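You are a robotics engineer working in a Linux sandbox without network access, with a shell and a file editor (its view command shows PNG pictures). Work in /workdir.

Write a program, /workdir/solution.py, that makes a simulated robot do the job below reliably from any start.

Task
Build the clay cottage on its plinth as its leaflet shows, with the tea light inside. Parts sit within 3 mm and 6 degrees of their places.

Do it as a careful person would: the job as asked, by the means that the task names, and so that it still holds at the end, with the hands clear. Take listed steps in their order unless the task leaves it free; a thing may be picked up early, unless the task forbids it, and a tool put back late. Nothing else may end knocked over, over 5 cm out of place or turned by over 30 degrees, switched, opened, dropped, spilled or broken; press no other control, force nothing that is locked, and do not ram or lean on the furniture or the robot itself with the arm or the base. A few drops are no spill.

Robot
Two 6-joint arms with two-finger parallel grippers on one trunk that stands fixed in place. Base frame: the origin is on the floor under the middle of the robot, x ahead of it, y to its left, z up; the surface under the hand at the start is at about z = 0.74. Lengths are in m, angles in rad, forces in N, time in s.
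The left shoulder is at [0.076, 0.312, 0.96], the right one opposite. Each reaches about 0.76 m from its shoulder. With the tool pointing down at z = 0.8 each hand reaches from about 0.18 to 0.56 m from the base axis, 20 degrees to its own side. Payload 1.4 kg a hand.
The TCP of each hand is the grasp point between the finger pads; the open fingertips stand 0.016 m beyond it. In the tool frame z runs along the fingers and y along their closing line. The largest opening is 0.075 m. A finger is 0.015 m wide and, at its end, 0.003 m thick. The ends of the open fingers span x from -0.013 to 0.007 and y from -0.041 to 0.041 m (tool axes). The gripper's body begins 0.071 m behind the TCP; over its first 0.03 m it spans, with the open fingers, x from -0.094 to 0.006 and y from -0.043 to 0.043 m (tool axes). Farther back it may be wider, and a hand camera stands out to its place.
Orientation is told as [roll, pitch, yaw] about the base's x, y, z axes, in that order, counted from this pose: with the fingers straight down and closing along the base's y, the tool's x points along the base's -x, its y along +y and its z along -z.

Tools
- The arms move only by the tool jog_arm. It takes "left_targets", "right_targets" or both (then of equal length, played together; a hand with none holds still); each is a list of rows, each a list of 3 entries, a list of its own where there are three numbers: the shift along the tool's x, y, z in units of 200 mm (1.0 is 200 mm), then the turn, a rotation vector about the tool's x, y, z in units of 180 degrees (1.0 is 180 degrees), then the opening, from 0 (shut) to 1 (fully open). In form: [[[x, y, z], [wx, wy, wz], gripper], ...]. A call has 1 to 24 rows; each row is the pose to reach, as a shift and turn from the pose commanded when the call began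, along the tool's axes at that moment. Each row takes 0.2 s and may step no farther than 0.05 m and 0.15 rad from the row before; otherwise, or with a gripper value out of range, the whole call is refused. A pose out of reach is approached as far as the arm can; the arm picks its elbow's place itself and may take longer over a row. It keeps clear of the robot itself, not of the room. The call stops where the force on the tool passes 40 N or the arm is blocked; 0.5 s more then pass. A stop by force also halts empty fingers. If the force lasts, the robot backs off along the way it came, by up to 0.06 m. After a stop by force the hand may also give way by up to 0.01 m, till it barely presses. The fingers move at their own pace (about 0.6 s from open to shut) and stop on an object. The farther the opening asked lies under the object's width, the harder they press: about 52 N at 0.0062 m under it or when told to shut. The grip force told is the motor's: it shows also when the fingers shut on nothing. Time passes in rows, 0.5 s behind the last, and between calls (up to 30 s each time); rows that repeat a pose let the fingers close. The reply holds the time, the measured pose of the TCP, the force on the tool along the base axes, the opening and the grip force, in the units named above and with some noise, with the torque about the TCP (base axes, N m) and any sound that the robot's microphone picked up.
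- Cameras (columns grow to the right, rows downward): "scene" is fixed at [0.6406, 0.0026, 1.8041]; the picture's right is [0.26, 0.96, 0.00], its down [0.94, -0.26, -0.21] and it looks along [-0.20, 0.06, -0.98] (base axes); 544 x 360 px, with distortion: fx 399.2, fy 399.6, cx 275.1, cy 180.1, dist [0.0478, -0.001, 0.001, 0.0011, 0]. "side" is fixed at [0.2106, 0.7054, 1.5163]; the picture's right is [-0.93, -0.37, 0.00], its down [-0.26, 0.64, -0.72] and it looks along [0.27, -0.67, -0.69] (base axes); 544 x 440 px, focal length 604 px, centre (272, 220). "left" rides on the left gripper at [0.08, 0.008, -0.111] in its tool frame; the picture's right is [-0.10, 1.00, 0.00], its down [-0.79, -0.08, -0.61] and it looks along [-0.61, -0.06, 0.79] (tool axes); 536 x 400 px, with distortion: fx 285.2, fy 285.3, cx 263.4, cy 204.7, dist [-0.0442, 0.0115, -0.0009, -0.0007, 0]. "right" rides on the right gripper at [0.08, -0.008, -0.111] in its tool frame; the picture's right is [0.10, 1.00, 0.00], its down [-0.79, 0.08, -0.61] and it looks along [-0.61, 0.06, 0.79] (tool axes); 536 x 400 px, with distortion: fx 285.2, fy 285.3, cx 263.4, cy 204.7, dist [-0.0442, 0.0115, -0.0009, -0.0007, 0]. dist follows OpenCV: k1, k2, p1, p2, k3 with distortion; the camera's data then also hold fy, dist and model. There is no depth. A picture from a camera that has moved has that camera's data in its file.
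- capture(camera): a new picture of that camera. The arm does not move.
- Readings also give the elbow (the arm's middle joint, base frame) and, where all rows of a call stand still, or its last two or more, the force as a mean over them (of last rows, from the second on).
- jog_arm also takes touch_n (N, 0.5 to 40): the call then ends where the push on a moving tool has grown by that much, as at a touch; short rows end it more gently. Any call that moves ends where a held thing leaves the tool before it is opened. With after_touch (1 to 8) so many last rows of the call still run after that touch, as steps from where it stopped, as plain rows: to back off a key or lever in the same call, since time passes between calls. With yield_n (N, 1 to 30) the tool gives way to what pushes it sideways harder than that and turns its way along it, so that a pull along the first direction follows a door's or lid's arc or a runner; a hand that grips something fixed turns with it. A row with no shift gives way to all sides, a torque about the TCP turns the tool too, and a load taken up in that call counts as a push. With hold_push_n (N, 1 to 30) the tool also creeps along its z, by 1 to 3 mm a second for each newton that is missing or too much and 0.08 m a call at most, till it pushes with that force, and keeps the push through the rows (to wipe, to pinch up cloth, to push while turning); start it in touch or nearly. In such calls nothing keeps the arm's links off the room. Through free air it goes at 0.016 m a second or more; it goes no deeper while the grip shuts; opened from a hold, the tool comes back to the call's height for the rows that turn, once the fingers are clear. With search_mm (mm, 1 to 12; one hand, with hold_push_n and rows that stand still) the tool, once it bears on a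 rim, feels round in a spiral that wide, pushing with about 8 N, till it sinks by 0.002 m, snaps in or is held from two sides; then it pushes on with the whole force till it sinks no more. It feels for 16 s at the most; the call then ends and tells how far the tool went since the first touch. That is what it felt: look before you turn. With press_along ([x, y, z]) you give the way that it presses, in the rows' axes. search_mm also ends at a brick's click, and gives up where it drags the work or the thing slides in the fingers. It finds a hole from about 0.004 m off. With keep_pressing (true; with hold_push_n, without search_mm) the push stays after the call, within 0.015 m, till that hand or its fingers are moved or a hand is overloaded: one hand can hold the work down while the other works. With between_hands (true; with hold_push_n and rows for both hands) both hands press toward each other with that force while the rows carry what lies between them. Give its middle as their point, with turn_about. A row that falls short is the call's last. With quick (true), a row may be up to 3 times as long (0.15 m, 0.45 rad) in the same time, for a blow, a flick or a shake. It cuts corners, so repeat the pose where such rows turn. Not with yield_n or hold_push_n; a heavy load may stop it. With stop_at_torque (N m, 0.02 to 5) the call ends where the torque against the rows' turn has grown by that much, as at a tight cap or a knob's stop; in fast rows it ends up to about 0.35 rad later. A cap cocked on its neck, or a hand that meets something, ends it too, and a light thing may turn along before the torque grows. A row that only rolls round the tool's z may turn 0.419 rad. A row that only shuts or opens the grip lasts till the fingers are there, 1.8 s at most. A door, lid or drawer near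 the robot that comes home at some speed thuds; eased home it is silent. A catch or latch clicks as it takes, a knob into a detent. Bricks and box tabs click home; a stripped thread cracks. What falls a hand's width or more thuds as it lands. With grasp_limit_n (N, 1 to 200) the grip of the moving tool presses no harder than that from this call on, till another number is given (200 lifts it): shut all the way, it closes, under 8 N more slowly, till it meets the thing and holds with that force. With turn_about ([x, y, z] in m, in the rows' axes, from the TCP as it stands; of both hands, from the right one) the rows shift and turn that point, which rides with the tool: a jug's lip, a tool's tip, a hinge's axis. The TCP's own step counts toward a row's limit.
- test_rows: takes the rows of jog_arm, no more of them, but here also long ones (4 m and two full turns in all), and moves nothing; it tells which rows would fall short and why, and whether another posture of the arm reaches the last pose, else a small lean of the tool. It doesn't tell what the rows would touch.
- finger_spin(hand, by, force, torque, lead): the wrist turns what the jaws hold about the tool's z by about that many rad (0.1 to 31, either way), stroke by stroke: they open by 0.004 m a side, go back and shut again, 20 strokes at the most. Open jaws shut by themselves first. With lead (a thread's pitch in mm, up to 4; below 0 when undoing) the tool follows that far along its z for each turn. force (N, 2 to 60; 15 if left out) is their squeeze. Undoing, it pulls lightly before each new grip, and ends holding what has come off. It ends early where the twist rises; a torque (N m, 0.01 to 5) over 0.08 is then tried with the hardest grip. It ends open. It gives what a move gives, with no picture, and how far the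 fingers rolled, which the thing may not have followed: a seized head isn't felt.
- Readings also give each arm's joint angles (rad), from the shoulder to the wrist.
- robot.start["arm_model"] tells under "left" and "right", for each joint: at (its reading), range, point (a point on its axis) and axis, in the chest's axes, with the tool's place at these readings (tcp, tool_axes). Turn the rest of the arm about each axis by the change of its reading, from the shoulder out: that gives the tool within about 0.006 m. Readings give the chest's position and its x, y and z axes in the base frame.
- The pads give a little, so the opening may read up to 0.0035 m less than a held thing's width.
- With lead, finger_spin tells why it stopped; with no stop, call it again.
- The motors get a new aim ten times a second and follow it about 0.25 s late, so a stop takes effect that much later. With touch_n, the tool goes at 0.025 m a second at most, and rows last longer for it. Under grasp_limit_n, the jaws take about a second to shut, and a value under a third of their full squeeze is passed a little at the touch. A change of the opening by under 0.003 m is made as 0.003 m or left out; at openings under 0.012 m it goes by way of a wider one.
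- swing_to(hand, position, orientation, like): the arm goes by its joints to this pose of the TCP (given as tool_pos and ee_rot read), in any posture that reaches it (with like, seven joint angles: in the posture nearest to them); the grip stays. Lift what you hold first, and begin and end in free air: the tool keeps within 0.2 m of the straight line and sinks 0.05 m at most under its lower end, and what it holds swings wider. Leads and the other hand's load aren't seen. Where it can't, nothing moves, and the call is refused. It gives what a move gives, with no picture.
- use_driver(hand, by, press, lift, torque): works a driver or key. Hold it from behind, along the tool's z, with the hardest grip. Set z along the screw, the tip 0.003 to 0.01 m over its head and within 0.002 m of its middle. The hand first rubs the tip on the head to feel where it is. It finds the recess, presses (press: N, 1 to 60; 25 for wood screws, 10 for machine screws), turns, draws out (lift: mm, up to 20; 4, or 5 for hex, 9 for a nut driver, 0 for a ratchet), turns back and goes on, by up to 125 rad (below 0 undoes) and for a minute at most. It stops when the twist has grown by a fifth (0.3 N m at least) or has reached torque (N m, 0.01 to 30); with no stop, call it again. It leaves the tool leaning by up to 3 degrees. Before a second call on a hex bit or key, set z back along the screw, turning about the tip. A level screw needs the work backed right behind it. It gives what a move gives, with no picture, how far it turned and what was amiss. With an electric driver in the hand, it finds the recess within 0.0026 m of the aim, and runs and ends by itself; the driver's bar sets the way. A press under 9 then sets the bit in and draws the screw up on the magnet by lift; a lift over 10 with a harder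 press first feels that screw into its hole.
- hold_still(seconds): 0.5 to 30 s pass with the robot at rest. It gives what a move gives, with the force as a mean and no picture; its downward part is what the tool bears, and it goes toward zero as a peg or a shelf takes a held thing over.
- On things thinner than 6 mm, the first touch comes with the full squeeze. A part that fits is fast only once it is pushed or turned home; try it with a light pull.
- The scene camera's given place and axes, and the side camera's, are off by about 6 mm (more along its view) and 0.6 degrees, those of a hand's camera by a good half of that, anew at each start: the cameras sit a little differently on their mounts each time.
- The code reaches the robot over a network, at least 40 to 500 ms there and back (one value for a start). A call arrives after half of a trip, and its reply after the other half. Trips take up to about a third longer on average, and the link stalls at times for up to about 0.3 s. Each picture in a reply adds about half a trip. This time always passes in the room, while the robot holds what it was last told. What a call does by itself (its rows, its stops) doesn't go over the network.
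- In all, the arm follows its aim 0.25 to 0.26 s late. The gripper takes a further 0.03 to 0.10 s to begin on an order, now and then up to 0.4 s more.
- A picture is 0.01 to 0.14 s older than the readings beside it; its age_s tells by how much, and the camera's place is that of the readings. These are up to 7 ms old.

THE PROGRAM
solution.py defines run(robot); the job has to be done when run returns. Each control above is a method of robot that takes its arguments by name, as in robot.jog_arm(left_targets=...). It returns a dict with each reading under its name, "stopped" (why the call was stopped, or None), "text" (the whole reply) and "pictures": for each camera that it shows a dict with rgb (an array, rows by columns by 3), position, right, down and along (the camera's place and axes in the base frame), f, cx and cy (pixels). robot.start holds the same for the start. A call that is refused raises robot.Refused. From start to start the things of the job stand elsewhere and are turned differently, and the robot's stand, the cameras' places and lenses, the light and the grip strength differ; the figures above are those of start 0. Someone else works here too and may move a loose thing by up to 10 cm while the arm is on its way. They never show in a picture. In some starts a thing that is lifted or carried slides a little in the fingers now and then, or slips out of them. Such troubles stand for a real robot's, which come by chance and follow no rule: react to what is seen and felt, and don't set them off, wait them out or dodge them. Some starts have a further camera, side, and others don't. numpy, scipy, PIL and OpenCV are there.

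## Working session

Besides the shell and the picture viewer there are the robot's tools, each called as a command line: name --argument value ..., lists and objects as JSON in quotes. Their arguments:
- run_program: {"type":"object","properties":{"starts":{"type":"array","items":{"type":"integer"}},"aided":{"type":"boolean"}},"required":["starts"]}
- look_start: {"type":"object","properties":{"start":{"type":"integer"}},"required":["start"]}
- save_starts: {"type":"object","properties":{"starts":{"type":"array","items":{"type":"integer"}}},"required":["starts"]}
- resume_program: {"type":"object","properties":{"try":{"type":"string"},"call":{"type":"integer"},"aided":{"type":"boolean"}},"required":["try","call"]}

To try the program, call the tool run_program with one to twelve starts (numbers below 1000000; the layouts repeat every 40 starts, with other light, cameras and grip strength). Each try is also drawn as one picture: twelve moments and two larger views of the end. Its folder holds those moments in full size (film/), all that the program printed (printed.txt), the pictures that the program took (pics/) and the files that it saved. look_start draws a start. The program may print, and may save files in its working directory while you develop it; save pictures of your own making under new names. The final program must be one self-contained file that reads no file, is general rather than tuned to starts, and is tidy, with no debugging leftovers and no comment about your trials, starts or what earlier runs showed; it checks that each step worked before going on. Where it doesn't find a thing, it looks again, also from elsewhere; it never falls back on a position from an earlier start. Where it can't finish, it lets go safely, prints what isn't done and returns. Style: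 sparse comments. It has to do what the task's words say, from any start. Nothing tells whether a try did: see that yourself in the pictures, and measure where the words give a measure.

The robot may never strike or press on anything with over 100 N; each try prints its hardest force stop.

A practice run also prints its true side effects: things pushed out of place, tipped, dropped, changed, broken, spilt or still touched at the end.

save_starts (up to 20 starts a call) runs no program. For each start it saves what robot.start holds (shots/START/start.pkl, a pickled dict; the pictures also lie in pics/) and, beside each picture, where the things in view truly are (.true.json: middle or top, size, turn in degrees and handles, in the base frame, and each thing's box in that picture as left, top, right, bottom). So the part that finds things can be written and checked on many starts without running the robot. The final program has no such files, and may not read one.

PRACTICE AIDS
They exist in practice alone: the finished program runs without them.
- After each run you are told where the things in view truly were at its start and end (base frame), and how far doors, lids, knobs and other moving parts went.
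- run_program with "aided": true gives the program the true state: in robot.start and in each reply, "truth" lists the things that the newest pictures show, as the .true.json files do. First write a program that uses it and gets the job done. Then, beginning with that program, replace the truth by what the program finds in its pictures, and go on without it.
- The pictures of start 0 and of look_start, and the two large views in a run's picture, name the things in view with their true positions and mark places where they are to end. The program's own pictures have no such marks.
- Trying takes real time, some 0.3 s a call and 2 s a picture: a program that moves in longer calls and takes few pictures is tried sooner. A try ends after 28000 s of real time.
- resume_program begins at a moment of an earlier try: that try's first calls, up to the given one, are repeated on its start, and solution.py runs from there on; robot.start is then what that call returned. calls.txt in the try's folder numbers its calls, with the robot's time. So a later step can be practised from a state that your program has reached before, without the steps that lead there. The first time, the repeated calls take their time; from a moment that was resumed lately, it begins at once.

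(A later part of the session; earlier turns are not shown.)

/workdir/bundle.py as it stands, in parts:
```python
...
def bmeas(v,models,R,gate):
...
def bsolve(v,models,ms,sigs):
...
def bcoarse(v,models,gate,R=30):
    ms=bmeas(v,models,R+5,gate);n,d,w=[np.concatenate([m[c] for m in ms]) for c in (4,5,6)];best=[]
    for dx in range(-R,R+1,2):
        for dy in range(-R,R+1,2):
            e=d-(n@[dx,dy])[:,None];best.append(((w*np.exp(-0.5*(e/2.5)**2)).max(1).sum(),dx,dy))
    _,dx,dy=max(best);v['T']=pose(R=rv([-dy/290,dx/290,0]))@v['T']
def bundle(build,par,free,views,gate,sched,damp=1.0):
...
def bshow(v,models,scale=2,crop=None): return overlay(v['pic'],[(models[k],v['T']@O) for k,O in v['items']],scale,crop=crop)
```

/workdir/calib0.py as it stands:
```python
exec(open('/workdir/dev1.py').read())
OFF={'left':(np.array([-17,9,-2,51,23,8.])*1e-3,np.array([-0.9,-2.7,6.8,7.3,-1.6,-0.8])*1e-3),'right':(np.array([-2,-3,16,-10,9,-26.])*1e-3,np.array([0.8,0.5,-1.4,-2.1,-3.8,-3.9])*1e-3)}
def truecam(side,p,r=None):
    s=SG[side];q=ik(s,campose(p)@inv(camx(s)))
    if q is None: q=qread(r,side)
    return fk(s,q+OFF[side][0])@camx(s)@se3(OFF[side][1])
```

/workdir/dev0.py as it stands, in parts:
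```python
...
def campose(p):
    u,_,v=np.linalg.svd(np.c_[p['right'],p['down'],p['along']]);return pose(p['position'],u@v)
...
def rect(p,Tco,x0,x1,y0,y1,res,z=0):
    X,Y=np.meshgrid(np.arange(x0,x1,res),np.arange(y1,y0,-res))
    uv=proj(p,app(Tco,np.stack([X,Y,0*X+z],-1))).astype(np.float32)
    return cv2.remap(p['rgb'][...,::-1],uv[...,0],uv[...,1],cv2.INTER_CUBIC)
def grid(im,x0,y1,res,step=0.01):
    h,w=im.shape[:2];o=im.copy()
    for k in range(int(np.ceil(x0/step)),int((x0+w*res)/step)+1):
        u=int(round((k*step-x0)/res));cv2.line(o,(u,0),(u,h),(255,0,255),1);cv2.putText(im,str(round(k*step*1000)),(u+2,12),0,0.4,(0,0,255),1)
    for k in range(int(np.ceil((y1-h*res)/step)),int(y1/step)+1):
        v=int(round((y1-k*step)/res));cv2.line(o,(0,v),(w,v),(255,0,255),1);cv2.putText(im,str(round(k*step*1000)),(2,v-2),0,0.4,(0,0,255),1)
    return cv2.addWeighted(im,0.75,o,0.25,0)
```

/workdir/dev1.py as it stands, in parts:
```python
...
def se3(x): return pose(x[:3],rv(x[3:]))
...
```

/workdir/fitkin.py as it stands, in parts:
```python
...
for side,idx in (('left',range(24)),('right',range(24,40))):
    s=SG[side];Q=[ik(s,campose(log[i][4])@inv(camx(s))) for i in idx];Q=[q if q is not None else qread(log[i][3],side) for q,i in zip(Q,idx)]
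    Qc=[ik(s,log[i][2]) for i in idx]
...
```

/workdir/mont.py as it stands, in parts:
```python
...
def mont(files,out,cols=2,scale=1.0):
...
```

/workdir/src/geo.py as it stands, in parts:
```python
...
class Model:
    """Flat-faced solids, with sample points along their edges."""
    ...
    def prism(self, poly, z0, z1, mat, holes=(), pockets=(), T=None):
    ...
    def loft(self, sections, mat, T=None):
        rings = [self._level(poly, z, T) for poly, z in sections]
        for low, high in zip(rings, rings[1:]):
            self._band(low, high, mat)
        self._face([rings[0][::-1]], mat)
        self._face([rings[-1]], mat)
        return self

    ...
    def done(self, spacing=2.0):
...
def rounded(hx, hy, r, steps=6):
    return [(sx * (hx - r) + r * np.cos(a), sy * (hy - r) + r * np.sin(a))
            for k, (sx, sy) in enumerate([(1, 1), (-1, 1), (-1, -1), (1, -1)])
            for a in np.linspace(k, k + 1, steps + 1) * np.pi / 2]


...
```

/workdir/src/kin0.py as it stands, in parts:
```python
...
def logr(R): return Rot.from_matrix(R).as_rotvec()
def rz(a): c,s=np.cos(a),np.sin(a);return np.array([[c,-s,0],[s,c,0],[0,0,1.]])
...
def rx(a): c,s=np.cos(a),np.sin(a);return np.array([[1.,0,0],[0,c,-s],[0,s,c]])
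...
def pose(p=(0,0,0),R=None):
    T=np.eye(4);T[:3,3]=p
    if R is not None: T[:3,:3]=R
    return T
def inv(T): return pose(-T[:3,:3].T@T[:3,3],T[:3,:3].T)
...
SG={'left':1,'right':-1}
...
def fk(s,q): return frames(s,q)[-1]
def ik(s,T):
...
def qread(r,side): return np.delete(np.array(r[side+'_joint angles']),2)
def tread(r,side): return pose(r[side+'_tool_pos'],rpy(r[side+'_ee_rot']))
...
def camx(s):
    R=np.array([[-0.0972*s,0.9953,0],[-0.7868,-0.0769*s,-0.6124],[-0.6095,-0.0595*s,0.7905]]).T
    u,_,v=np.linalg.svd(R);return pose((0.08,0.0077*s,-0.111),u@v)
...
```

View /workdir/v/a.png

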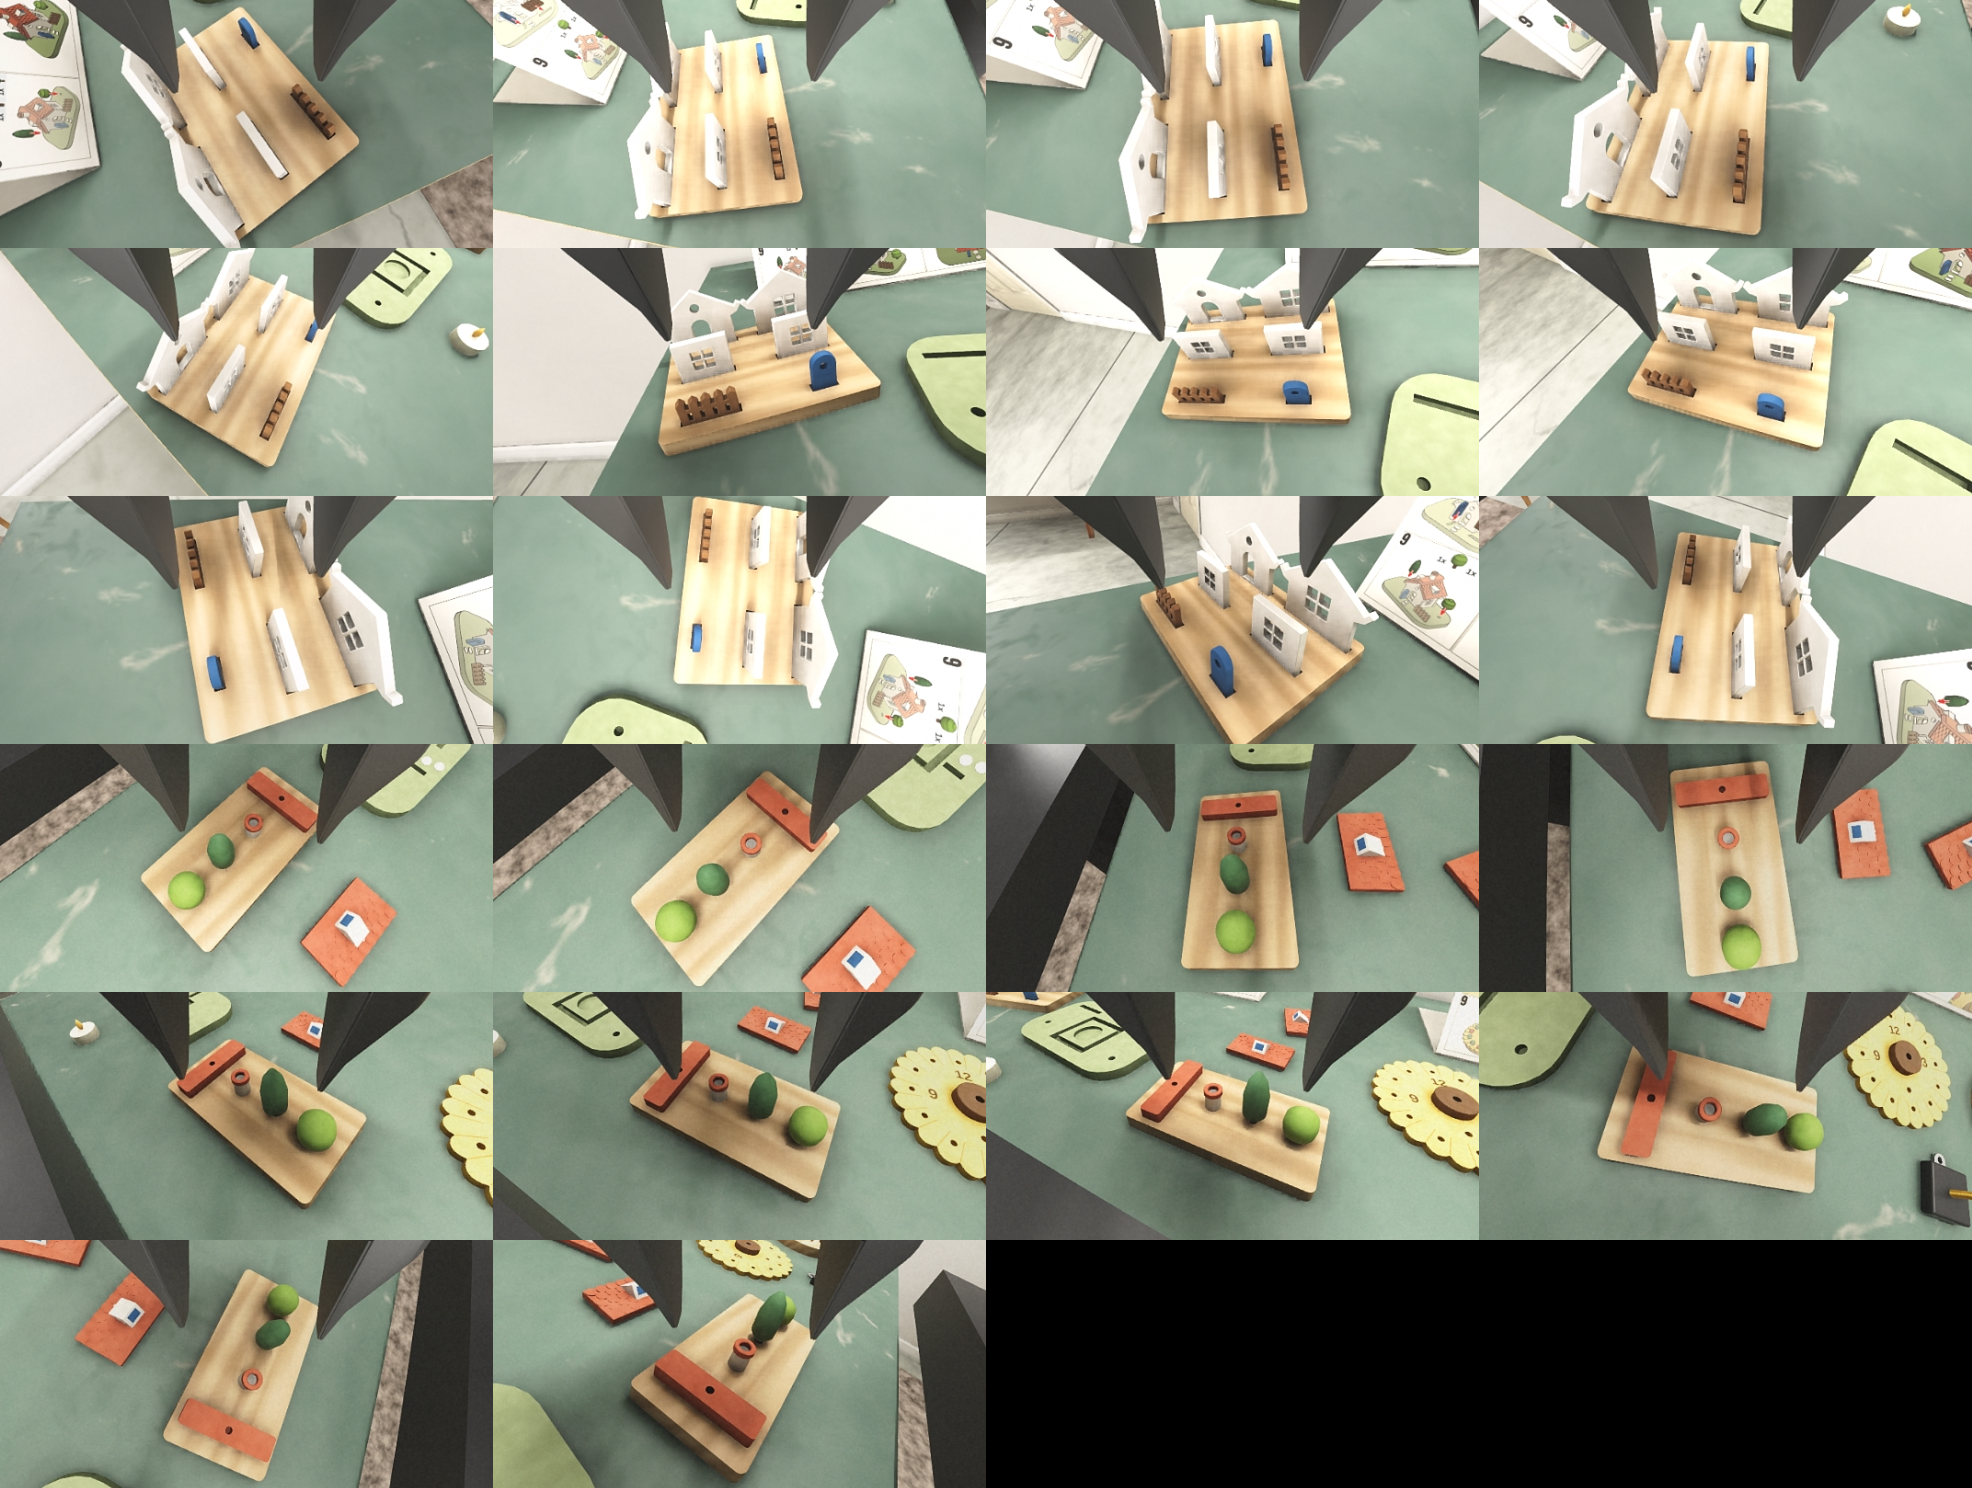

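```bash
cd /workdir && cat > src/grip0.py <<'E'
def finger(s):
    rows=[(-68,-92,4,25),(-51,-92,4,24.5),(-47.4,-64.3,4.18,22.25),(-12.1,-28.55,0.57,7.5),(14.3,-5.75,-0.11,2.79)]
    return Model().loft([(box(far,6.05,s*a,s*b),z) for z,far,a,b in rows],0).done()
FING=[finger(1),finger(-1)];RAIL=Model().prism(box(-94,6,-46,46),-100,-60,0).done()
def gripitems(C,g): return [(FING[0],C@pose((0,g/2,0))),(FING[1],C@pose((0,-g/2,0))),(RAIL,C)]
E
cat > fitsb.py <<'E'
exec(open('/workdir/bundle.py').read());exec(open('/workdir/calib0.py').read());exec(open('/workdir/src/grip0.py').read())
log=pickle.load(open('runs/006_start38/log.pkl','rb'))
par=dict(hx=98,hy=73,r=6,h=15)
def build(P):
    g=type('P',(),P);return [Model().prism(rounded(g.hx,g.hy,g.r,3),-g.h,0,1)]
def wood(c): return (c[...,0]>c[...,1]*1.04)&(c[...,1]>c[...,2]*1.08)
def gate(c):
    a,b=c['lo'][0]==0,c['hi'][0]==0;bg=(c['lo'][0]<0)|(c['hi'][0]<0)
    ins=np.where(a[:,None,None],c['A'],c['B']);out=np.where(a[:,None,None],c['B'],c['A'])
    return (bg&(a!=b))[:,None]*wood(ins)*(out[...,1]>out[...,0])+(a&b)[:,None]*wood(ins)*wood(out)*0.5
B=pose((0.433,0.312,0.755),rz(np.radians(-77)));V=[]
for l in log[40:52]:
    v=dict(pic=l[4],T=inv(truecam('left',l[4],l[3]))@B,items=[(0,np.eye(4))],occl=gripitems(inv(camx(1)@se3(OFF['left'][1])),0.075));V.append(v)
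    v['T0']=v['T'].copy();v['sd']=[0.015]*3+[0.02]*3
M=[m.done() for m in build(par)]
for v in V:
    bcoarse(v,M,gate)
    for R,sg in [(16,[6,5,4,4,3,3]),(10,[3,2,2,2,1.5,1.5])]: bsolve(v,M,bmeas(v,M,R,gate),sg)
M,st=bundle(build,par,['hy','r','h'],V,gate,[(5,[1.5,1,1])]*2+[(3,[1,0.7])]*2,0.3)
print(st.T)
pickle.dump([v['T'] for v in V],open('sbfit.pkl','wb'))
res=0.00022;out=[]
for k in (5,7,10):
  row=[]
  for y,z0,z1 in ((0.051,0,0.085),(-0.004,0,0.052),(-0.0585,0,0.04)):
    T=V[k]['T']@pose((0,y,0),rx(np.pi/2))
    row.append(grid(rect(V[k]['pic'],T,-0.11,0.11,z0-0.002,z1,res),-0.11,z1,res))
  out.append(np.vstack(row))
mont(out+[bshow(V[5],M,1.8)],'v/a.png',2)
E
python3 fitsb.py
```

```text
[0.8831 0.2948]
[0.8832 0.3004]
[0.8856 0.2257]
[0.8876 0.2222]
hy=73.03(0.28), r=6.32(0.44), h=14.34(0.31)
[[0.9078 0.8534 0.908  0.8926 0.8694 0.8799 0.8771 0.8827 0.9081 0.9029 0.8736 0.8956]
 [0.1116 0.5426 0.1148 0.1752 0.3866 0.2164 0.2426 0.1794 0.1057 0.1928 0.167  0.2313]]
```

View /workdir/v/a.png

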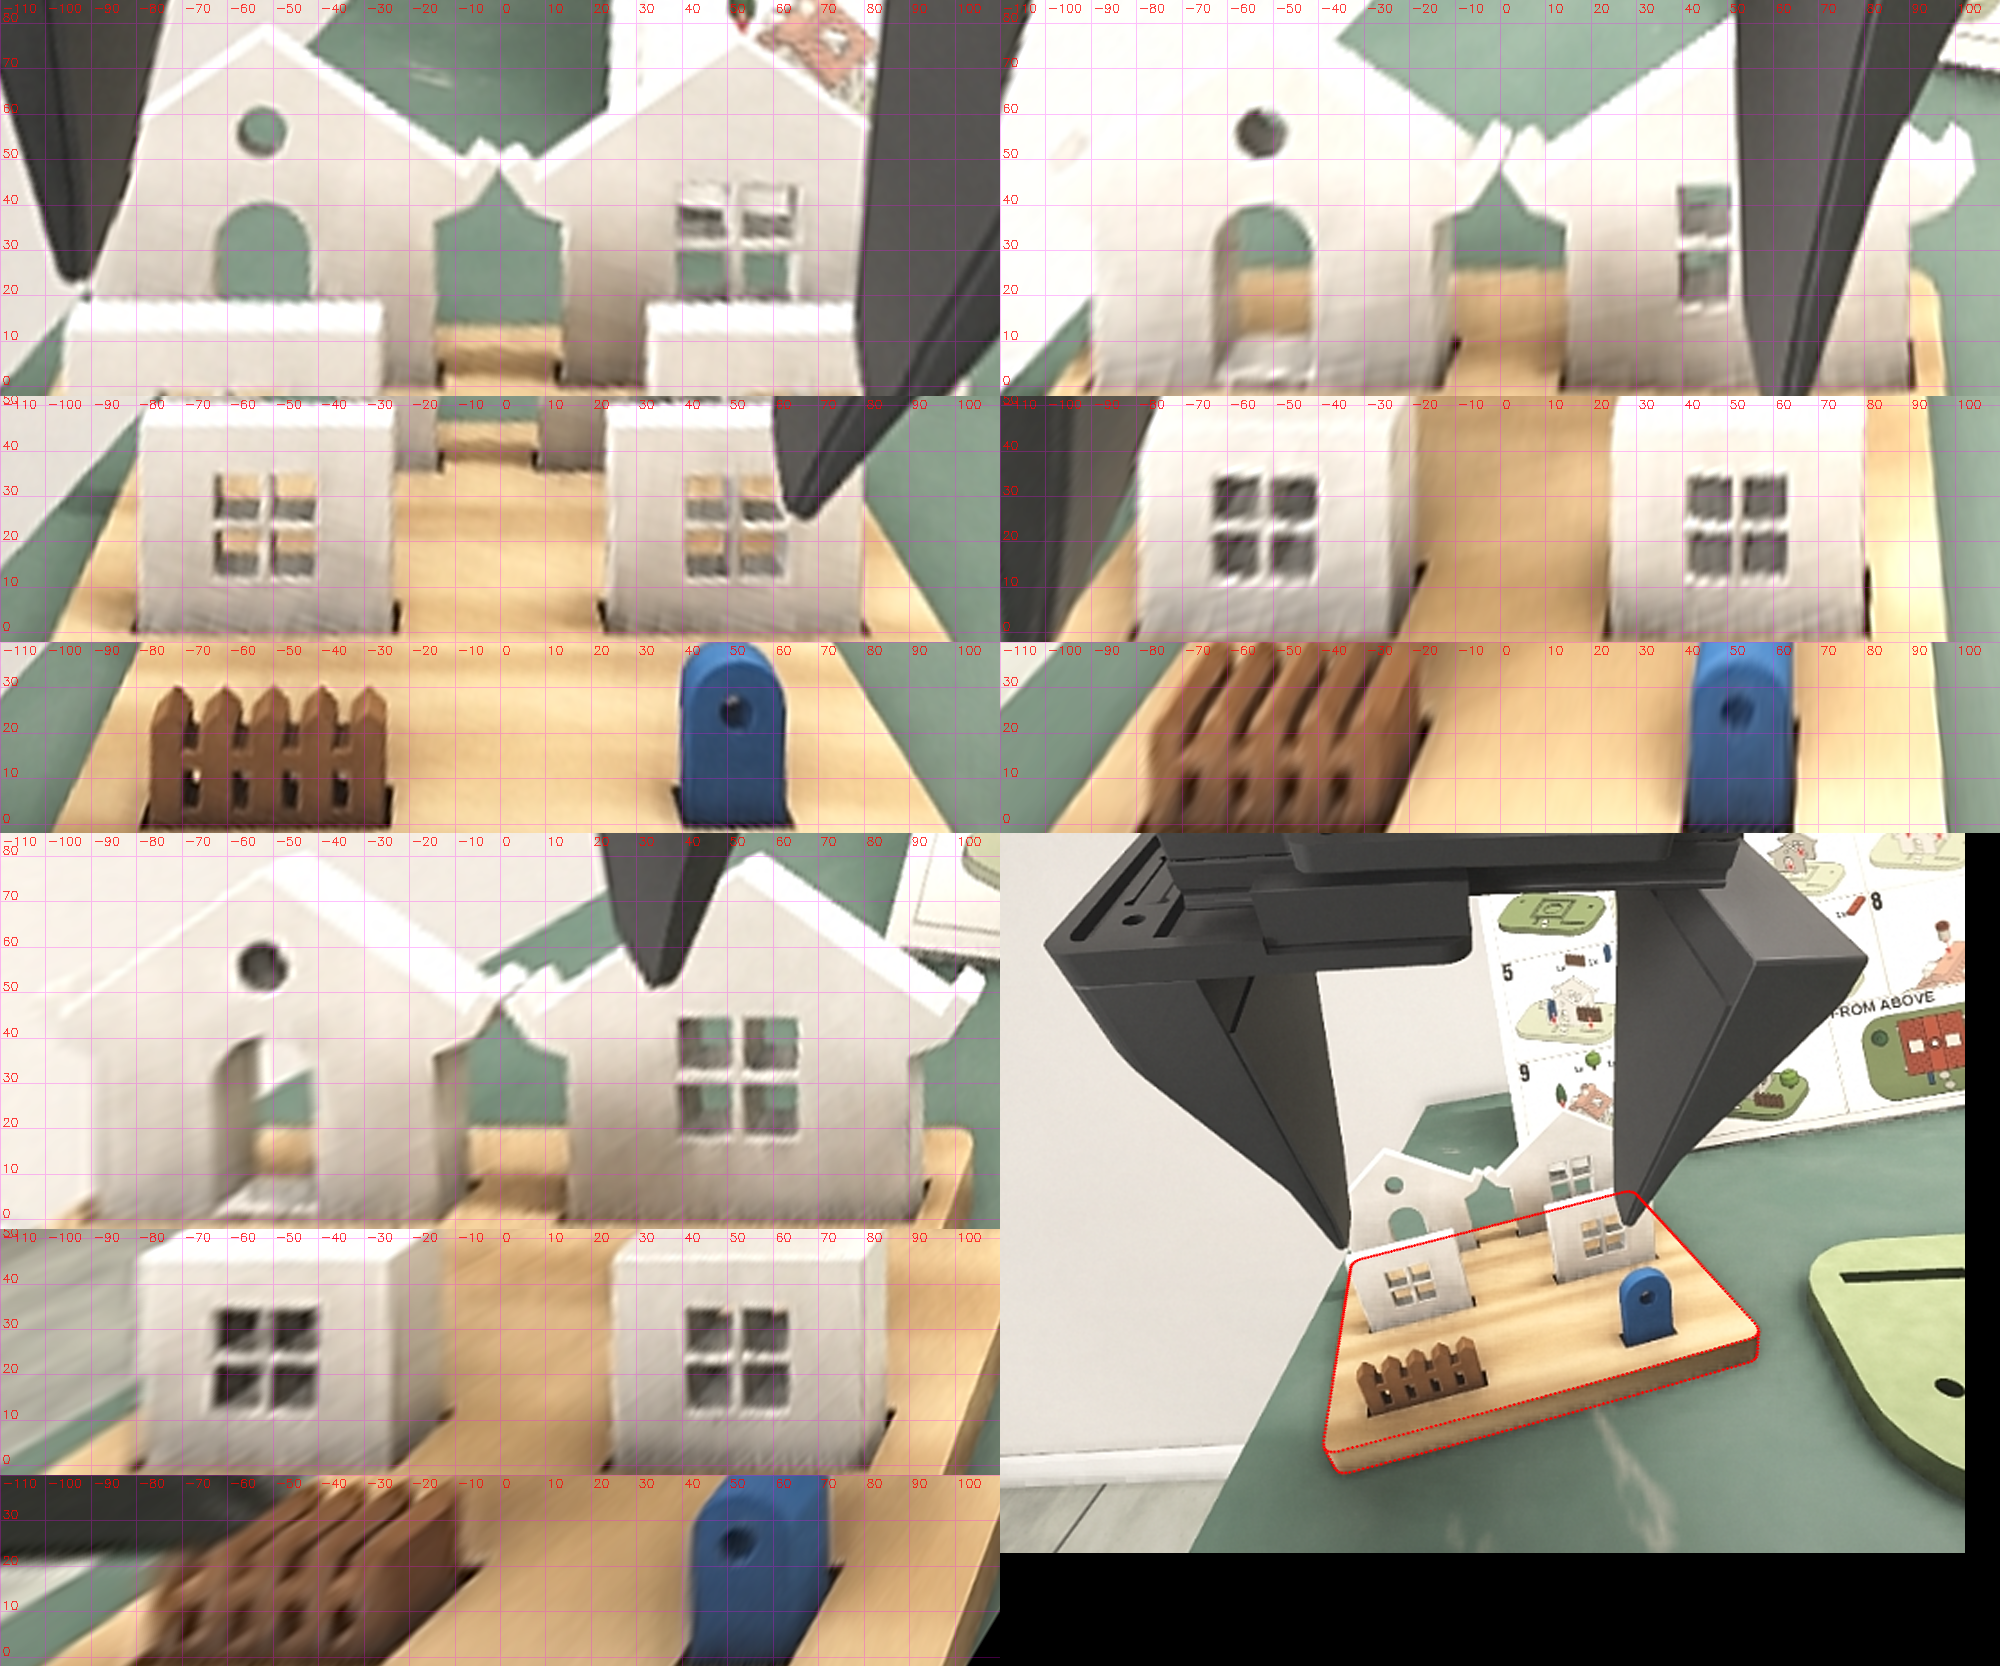

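```bash
cd /workdir && cat > t.py <<'E'
exec(open('dev1.py').read())
E=[];TP={'left':[],'right':[]};ims=[]
for s in range(40):
    d=pickle.load(open(f'shots/{s}/start.pkl','rb'))
    for side in SG:
        q=qread(d,side);T=tread(d,side);C=campose(d['pictures'][side])@inv(camx(SG[side]))
        E.append(np.r_[fk(SG[side],q)[:3,3]-T[:3,3],C[:3,3]-T[:3,3],ik(SG[side],C)-q,logr(C[:3,:3].T@T[:3,:3])]);TP[side].append(np.r_[T[:3,3],d[side+'_ee_rot']])
    ims.append(d['pictures']['scene']['rgb'][...,::-1])
E=np.array(E)*1e3;print(E.mean(0),E.std(0),sep='\n')
for side in SG: print(np.min(TP[side],0),np.max(TP[side],0))
print(d['left_joint angles'],d['left_tool_pos'],d['left_ee_rot'],d['left_grip_width'],d['pictures']['left']['position'],d['pictures']['left']['right'])
print([k for k in d])
mont(ims,'v/a.png',6,0.6)
E
python3 t.py
```

```text
[-0.0608  0.0872 -0.0231 -0.505  -0.0091 -0.1854 -0.7204 -1.4867  2.5034 -0.937   0.0698 -1.0654  0.0782 -0.4349 -0.1349]
[0.2453 0.2073 0.1908 0.6797 0.8141 0.1891 2.5034 2.9349 3.4474 1.0786 1.0956 2.618  1.0196 1.0436 0.9991]
[ 0.2265  0.1001  0.9533 -0.009  -0.008  -0.003 ] [0.3611 0.569  1.0297 0.019  0.021  0.007 ]
[ 0.2402 -0.4886  0.9534 -0.02   -0.009  -0.007 ] [ 0.3372 -0.0236  1.0219  0.012   0.007   0.004 ]
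[0.246, 0.183, 0.0, 1.618, 1.356, 1.576, 0.246] [0.3232, 0.2237, 0.9823] [0.008, 0.014, -0.002] 0.075 [0.2454 0.2306 1.0942] [0.0993 0.995  0.0072]
['stopped', 'text', 't', 'left_tool_pos', 'left_ee_rot', 'left_ft_force', 'left_wrist_torque', 'left_grip_width', 'left_grip_force', 'left_joint angles', 'left_elbow', 'right_tool_pos', 'right_ee_rot', 'right_ft_force', 'right_wrist_torque', 'right_grip_width', 'right_grip_force', 'right_joint angles', 'right_elbow', 'chest position', 'chest axes', 'pictures', 'arm_model']
```

View /workdir/v/a.png

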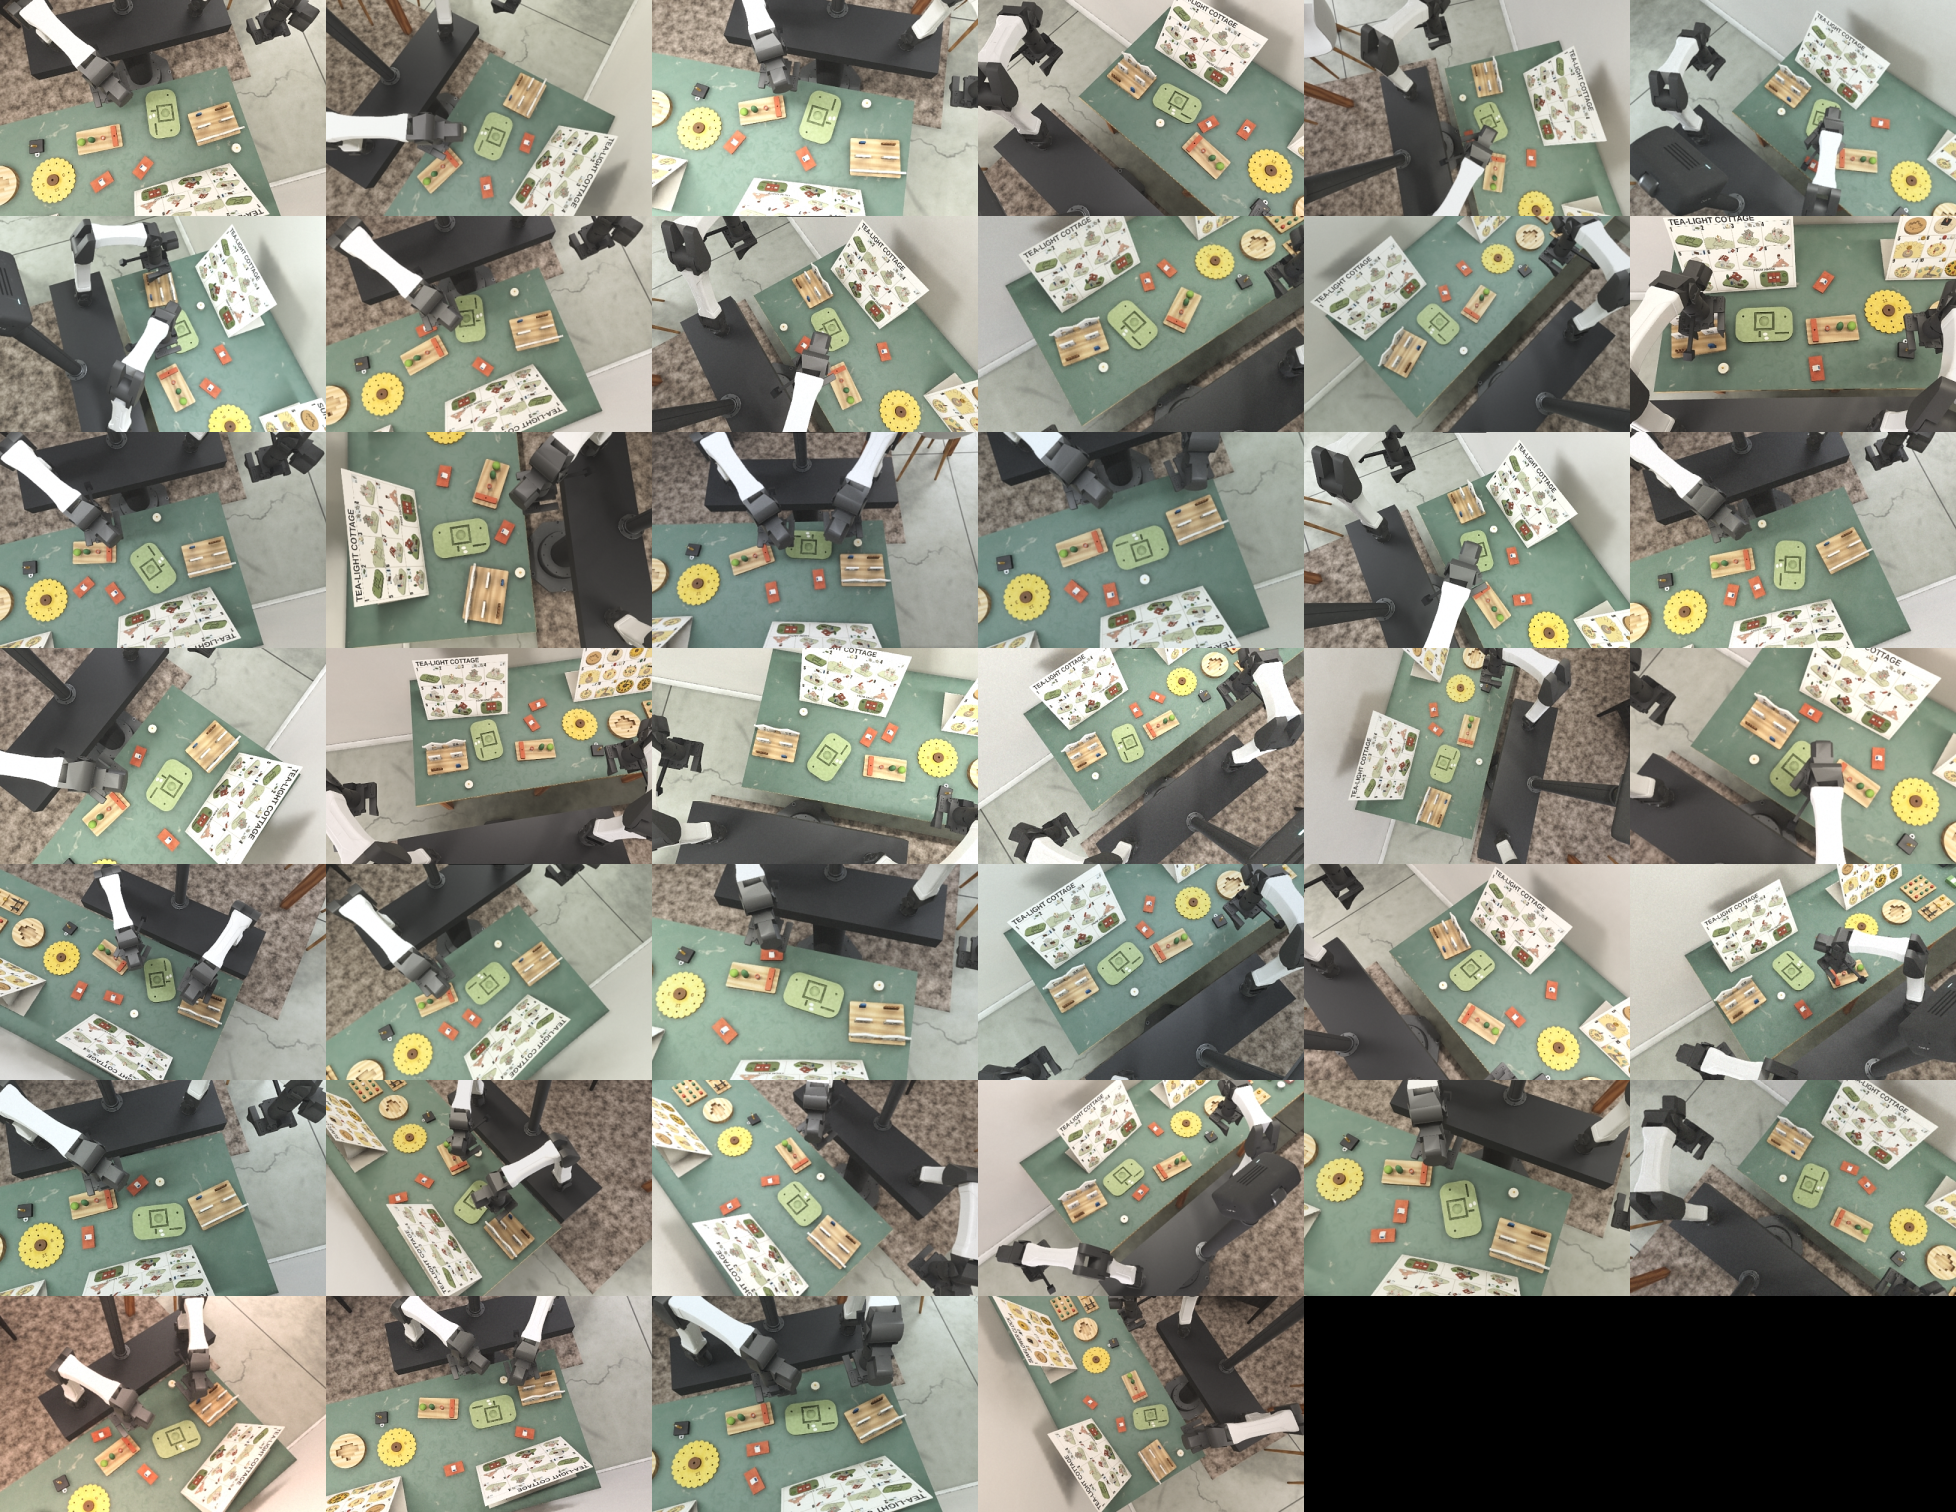

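```bash
cd /workdir && cat > t.py <<'E'
exec(open('dev1.py').read())
np.set_printoptions(precision=5)
for side in SG:
    E=[]
    for s in range(40):
        d=pickle.load(open(f'shots/{s}/start.pkl','rb'))
        q=qread(d,side);T=tread(d,side);C=campose(d['pictures'][side]);M=inv(T)@C;M2=inv(fk(SG[side],q))@C
        E.append(np.r_[M[:3,3],logr(M[:3,:3]),M2[:3,3],logr(M2[:3,:3])])
    print(np.mean(E,0),np.std(E,0),sep='\n')
log=pickle.load(open('runs/006_start38/log.pkl','rb'))
for side in SG:
    E=[]
    for l in log:
        if l[1]!=side: continue
        q=qread(l[3],side);T=tread(l[3],side);C=campose(l[4]);M=inv(T)@C;M2=inv(fk(SG[side],q))@C
        E.append(np.r_[M[:3,3],logr(M[:3,:3]),M2[:3,3],logr(M2[:3,:3])])
    print(np.mean(E,0),np.std(E,0),sep='\n')
print(logr(camx(1)[:3,:3]))
log=pickle.load(open('runs/005_start0/log.pkl','rb'));print(len(log),log[0])
E
python3 t.py; cat exp/e2.py; grep -h -i leaflet -r runs/*/printed.txt | head -c 600
```

```text
[ 0.08043  0.00797 -0.11075 -0.49647 -0.54742  1.60177  0.08027  0.00789 -0.11076 -0.49671 -0.54761  1.60217]
[0.0006  0.0008  0.00015 0.00117 0.00117 0.00087 0.00062 0.00078 0.00016 0.00156 0.00124 0.001  ]
[ 0.08048 -0.00799 -0.11095 -0.53348 -0.48373  1.41559  0.08056 -0.00804 -0.11095 -0.53359 -0.48397  1.41581]
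[0.00074 0.00074 0.00014 0.00114 0.00117 0.00101 0.00077 0.00072 0.00017 0.00095 0.00115 0.00119]
[ 0.08014  0.00778 -0.11063 -0.49611 -0.5492   1.60379  0.08015  0.00783 -0.11063 -0.49619 -0.5493   1.60386]
[0.0005  0.00063 0.00031 0.00156 0.00159 0.00127 0.00055 0.00065 0.00038 0.0018  0.00152 0.00117]
[ 0.08036 -0.00756 -0.11094 -0.53312 -0.48544  1.41694  0.08033 -0.00759 -0.11089 -0.5331  -0.48551  1.41689]
[0.00083 0.0006  0.00037 0.00194 0.00163 0.00112 0.00086 0.00056 0.00041 0.00195 0.00167 0.0013 ]
[-0.49681 -0.54766  1.60128]
221 ('sw', 'right', array([[-0.98481,  0.     ,  0.17365,  0.35   ],
       [ 0.     ,  1.     ,  0.     , -0.45   ],
       [-0.17365,  0.     , -0.98481,  0.95   ],
       [ 0.     ,  0.     ,  0.     ,  1.     ]]), {'stopped': None, 'text': 't: 1.5\nleft_tool_pos: [0.2505, 0.4772, 0.9604]\nleft_ee_rot: [0.019, 0.002, 0.001]\nleft_ft_force: [0.5, 0.0, -0.2]\nleft_wrist_torque: [0.05, -0.02, 0.0]\nleft_grip_width: 0.0749\nleft_grip_force: 0.0\nleft_joint angles: [-0.639, 0.077, 0.0, 1.824, 1.23, 1.587, -0.637]\nleft_elbow: [0.0932, 0.324, 1.223]\nright_tool_pos: [0.351, -0.4512, 0.949]\nright_ee_rot: [-0.005, -0.169, -0.003]\nright_ft_force: [1.1, 0.0, -0.6]\nright_wrist_torque: [-0.05, -0.03, -0.03]\nright_grip_width: 0.0749\nright_grip_force: 0.0\nright_joint angles: [-0.456, 0.225, 0.0, 1.681, 1.082, 1.503, -0.447]\nright_elbow: [0.1311, -0.3349, 1.217]\nchest position: [0.0002, -0.0, 0.96]\nchest axes: [[1.0, -0.0001, 0.0], [0.0001, 1.0, 0.0], [0.0, 0.0, 1.0]]', 't': 1.5, 'left_tool_pos': [0.2505, 0.4772, 0.9604], 'left_ee_rot': [0.019, 0.002, 0.001], 'left_ft_force': [0.5, 0.0, -0.2], 'left_wrist_torque': [0.05, -0.02, 0.0], 'left_grip_width': 0.0749, 'left_grip_force': 0.0, 'left_joint angles': [-0.639, 0.077, 0.0, 1.824, 1.23, 1.587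, -0.637], 'left_elbow': [0.0932, 0.324, 1.223], 'right_tool_pos': [0.351, -0.4512, 0.949], 'right_ee_rot': [-0.005, -0.169, -0.003], 'right_ft_force': [1.1, 0.0, -0.6], 'right_wrist_torque': [-0.05, -0.03, -0.03], 'right_grip_width': 0.0749, 'right_grip_force': 0.0, 'right_joint angles': [-0.456, 0.225, 0.0, 1.681, 1.082, 1.503, -0.447], 'right_elbow': [0.1311, -0.3349, 1.217], 'chest position': [0.0002, -0.0, 0.96], 'chest axes': [[1.0, -0.0001, 0.0], [0.0001, 1.0, 0.0], [0.0, 0.0, 1.0]]})
def run(robot):
    A=Arm(robot,'right');L=Arm(robot,'left')
    log=[]
    def rec(a,tag):
        log.append((tag,a.side,a.T.copy(),{k:v for k,v in a.last.items() if k not in('pictures','truth')}))
    A.swing(tool([0.35,-0.45,0.95],0,10));print(A.last['text']);rec(A,'sw')
    L.swing(tool([0.45,0.1,0.88],-30,10));rec(L,'sw')
    q0=ik(1,L.T)
    for j in range(6):
        for d in [1,2,3,4,5,7,9,12,15,20,19,18,16,14,12,10,8,6,4,2,0,-3,-6,-10,-20,0]:
            q=q0.copy();q[j]+=d*0.002
            L.play([fk(1,q)]);rec(L,('j',j,d))
    for k in range(3):
        L.last=robot.hold_still(seconds=2);rec(L,'hold')
    rng=np.random.default_rng(0)
    for k in range(60):
        sc=[0.003,0.01,0.03][k%3]
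        q=q0+rng.normal(size=6)*sc
        L.go(fk(1,q));rec(L,'r')
    pickle.dump(log,open('log.pkl','wb'))
```

```bash
cd /workdir && sed "s/Q=\[q if q is not None else qread(log\[i\]\[3\],side) for q,i in zip(Q,idx)\]/Q=[qread(log[i][3],side) for i in idx]/" fitkin.py > t.py && python3 t.py | grep -A1 -E "^(offs|all|flex\+sign\+scale)" && echo ---- && python3 fitkin.py | grep -A1 -E "^(offs|all|flex\+sign\+scale)"; cat > t2.py <<'E'
exec(open('dev1.py').read())
log=pickle.load(open('runs/005_start0/log.pkl','rb'))
L=[l for l in log if l[1]=='left']
Qc=np.array([ik(1,l[2]) for l in L]);Q=np.array([qread(l[3],'left') for l in L])
import matplotlib
E
python3 t2.py
```

```text
offs rms [1.61 1.17 1.31 3.53 3.79 4.22] off [-17.   9.  -1.  50.  23.   7.] cam [-0.9 -3.1  6.6  7.4 -1.9 -1. ] 
      []
--
flex+sign+scale rms [0.72 0.87 0.83 3.68 4.36 4.07] off [-16.  23. -65.  64.  23.   3.] cam [-0.7 -2.6  5.9  6.6 -2.7 -1.6] 
      [  0.    1.    8.  -24.7  -4.1   0.1  -0.    3.6 -10.4   3.6   1.3   1.3 -27.9 -18.1  10.7 -15.8   5.9   0.2]
all rms [0.5  0.71 0.76 3.64 4.37 3.  ] off [-16.  18. -66.  66.  23.   2.] cam [-0.7 -2.8  6.1  6.7 -2.8 -1.7] 
      [  0.    1.6   8.  -27.4  -3.8   0.1   0.    2.8 -10.6   3.9   1.1   2.6  -3.1  -0.4  -0.1  -0.9  -1.1  -1.2 -16.2 -20.3  11.4 -16.2   7.9   0.1]
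--
offs rms [0.79 0.99 0.59 2.76 2.5  2.31] off [ -1.  -0.  13. -10.   9. -28.] cam [ 0.3  0.7 -1.7 -2.2 -4.4 -4.1] 
      []
--
flex+sign+scale rms [0.6  0.86 0.55 2.27 2.05 2.27] off [ -1. -51.  -3.  -1.  10. -26.] cam [ 0.3 -0.6 -1.8 -4.7 -4.1 -3.8] 
      [ -0.    6.    1.8 -12.8   8.1  -0.5   0.   -8.2  -0.5   1.9  -0.9 -10.3 -17.5 -30.9   5.3 -10.   -8.2  -3.1]
all rms [0.39 0.63 0.37 1.75 1.54 1.5 ] off [  0. -57.  33.  -1.  11. -25.] cam [ 0.4 -0.6 -0.6 -5.5 -3.8 -3.6] 
      [ -0.    6.5  -6.1  -4.1   2.9  -0.6  -0.   -9.1   5.3   1.2   1.4 -12.1  -2.8  -1.2  -1.3  -0.3  -2.1   0.2  -5.9 -29.2   7.3  -3.6  -5.2  -1.1]
----
offs rms [1.46 1.02 1.21 3.38 3.4  3.71] off [-17.   9.  -2.  51.  23.   8.] cam [-0.9 -2.7  6.8  7.3 -1.6 -0.8] 
      []
--
flex+sign+scale rms [0.63 0.81 0.8  3.2  3.79 3.41] off [-16.  14. -56.  64.  23.   5.] cam [-0.7 -2.2  6.1  6.6 -2.5 -1.5] 
      [ -0.    1.8   6.4 -22.6  -2.8  -0.    0.    2.3  -8.9   4.    1.1  -0.  -28.5 -21.4  10.2 -12.2   3.8   0.3]
all rms [0.44 0.63 0.73 3.21 3.89 2.33] off [-16.  12. -57.  66.  23.   5.] cam [-0.6 -2.4  6.2  6.5 -2.6 -1.6] 
      [  0.    2.1   6.4 -23.4  -7.4   0.    0.    1.9  -9.1   4.2   1.1   0.4  -2.7  -0.1  -0.5  -0.4  -0.5  -1.6 -18.2 -22.3  11.3 -12.5   2.2   0.2]
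--
offs rms [0.7  0.89 0.68 2.22 2.25 2.11] off [ -2.  -3.  16. -10.   9. -26.] cam [ 0.8  0.5 -1.4 -2.1 -3.8 -3.9] 
      []
--
flex+sign+scale rms [0.53 0.76 0.59 1.99 1.97 1.88] off [ -2. -39.  -2.  -3.   9. -24.] cam [ 0.7 -0.5 -1.8 -4.1 -3.7 -3.7] 
      [ -0.    4.3   2.2 -10.6   6.1  -0.3  -0.   -6.2  -0.3   2.   -0.9  -5.1 -18.2 -22.4   2.  -10.3  -6.9  -3. ]
all rms [0.17 0.51 0.38 1.47 1.27 1.13] off [ -0. -43.  28.  -4.  10. -23.] cam [ 0.9 -0.4 -0.7 -5.2 -3.5 -3.6] 
      [  0.    4.6  -4.1  -3.    1.3  -0.3   0.   -6.9   4.5   1.4   1.5  -6.8  -2.8  -0.8  -1.   -0.4  -1.7   0.3  -6.3 -21.2   3.   -4.8  -4.   -1. ]Traceback (most recent call last):
  File "/workdir/t2.py", line 5, in <module>
    import matplotlib
ModuleNotFoundError: No module named 'matplotlib'
```

```bash
cd /workdir && cat > t2.py <<'E'
exec(open('dev1.py').read())
log=pickle.load(open('runs/005_start0/log.pkl','rb'))
L=[l for l in log if l[1]=='left']
q0=ik(1,L[0][2])
print([l[0][2]*2 for l in L if l[0][:2]==('j',0)])
for j in range(6):
    print(j,[int(round((ik(1,tread(l[3],'left'))[j]-q0[j])*1e3)) for l in L if l[0][:2]==('j',j)])
log=pickle.load(open('runs/006_start38/log.pkl','rb'))
for side in SG:
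    s=SG[side];L=[l for l in log[:62] if l[1]==side]
    Qc=np.array([ik(s,l[2]) for l in L]);Q=np.array([ik(s,campose(l[4])@inv(camx(s))) for l in L]);Qr=np.array([qread(l[3],side) for l in L])
    D=np.sign(np.diff(Qc,axis=0));E=(Qc-Q)[1:]*1e3;Er=(Qc-Qr)[1:]*1e3
    for j in range(6):
        A=np.c_[np.ones(len(D)),D[:,j]];x=np.linalg.lstsq(A,E[:,j],rcond=None)[0];y=np.linalg.lstsq(A,Er[:,j],rcond=None)[0];print(side,j,x.round(1),(E[:,j]-A@x).std().round(1),y.round(1),(Er[:,j]-A@y).std().round(1))
E
python3 t2.py
```

```text
[2, 4, 6, 8, 10, 14, 18, 24, 30, 40, 38, 36, 32, 28, 24, 20, 16, 12, 8, 4, 0, -6, -12, -20, -40, 0]
0 [2, 6, 7, 7, 7, 11, 16, 20, 27, 38, 37, 38, 33, 30, 26, 22, 17, 12, 10, 6, 4, -3, -9, -18, -38, -5]
1 [2, 2, 2, 0, 6, 6, 8, 12, 19, 31, 31, 31, 31, 30, 31, 30, 22, 23, 19, 16, 8, 2, -2, -10, -29, -13]
2 [5, 18, 15, 15, 16, 19, 24, 31, 42, 48, 44, 44, 30, 27, 30, 25, 10, 19, 18, 6, -4, -11, -18, -19, -39, 1]
3 [-2, -3, 2, -1, 13, 13, 10, 15, 27, 39, 38, 33, 34, 27, 28, 18, 18, 14, 13, 9, 1, -1, -7, -13, -30, -5]
4 [-1, -1, 3, 2, 2, 7, 7, 15, 19, 31, 31, 31, 31, 24, 24, 19, 21, 16, 13, 9, 2, 0, -10, -18, -39, -7]
5 [0, 0, 0, 0, 5, 5, 11, 21, 27, 36, 35, 35, 34, 28, 28, 23, 21, 18, 12, 6, 3, -4, -10, -16, -35, -6]
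left 0 [-0.2  3.3] 2.9 [0.5 2.9] 2.6
left 1 [-1.9  5.1] 3.9 [0.6 4.9] 3.4
left 2 [2.  2.7] 4.7 [-0.1  3.5] 4.6
left 3 [1.1 2.7] 3.9 [-0.6  3.4] 4.7
left 4 [-0.5  4.2] 2.3 [-0.6  4.1] 2.3
left 5 [1.6 2.2] 3.6 [-0.9  2.4] 3.6
right 0 [-7.3  8.1] 22.7 [-5.9  8.1] 22.5
right 1 [-62.6  16.9] 137.0 [-61.1  17.6] 138.3
right 2 [67.7 37.7] 141.2 [65.9 38.9] 142.4
right 3 [-49.8  -8.4] 109.3 [-49.8  -7.5] 109.9
right 4 [-7.8  9.2] 24.2 [-6.3  9. ] 24.9
right 5 [-3.1  8.8] 29.5 [1.1 7.8] 29.8
```

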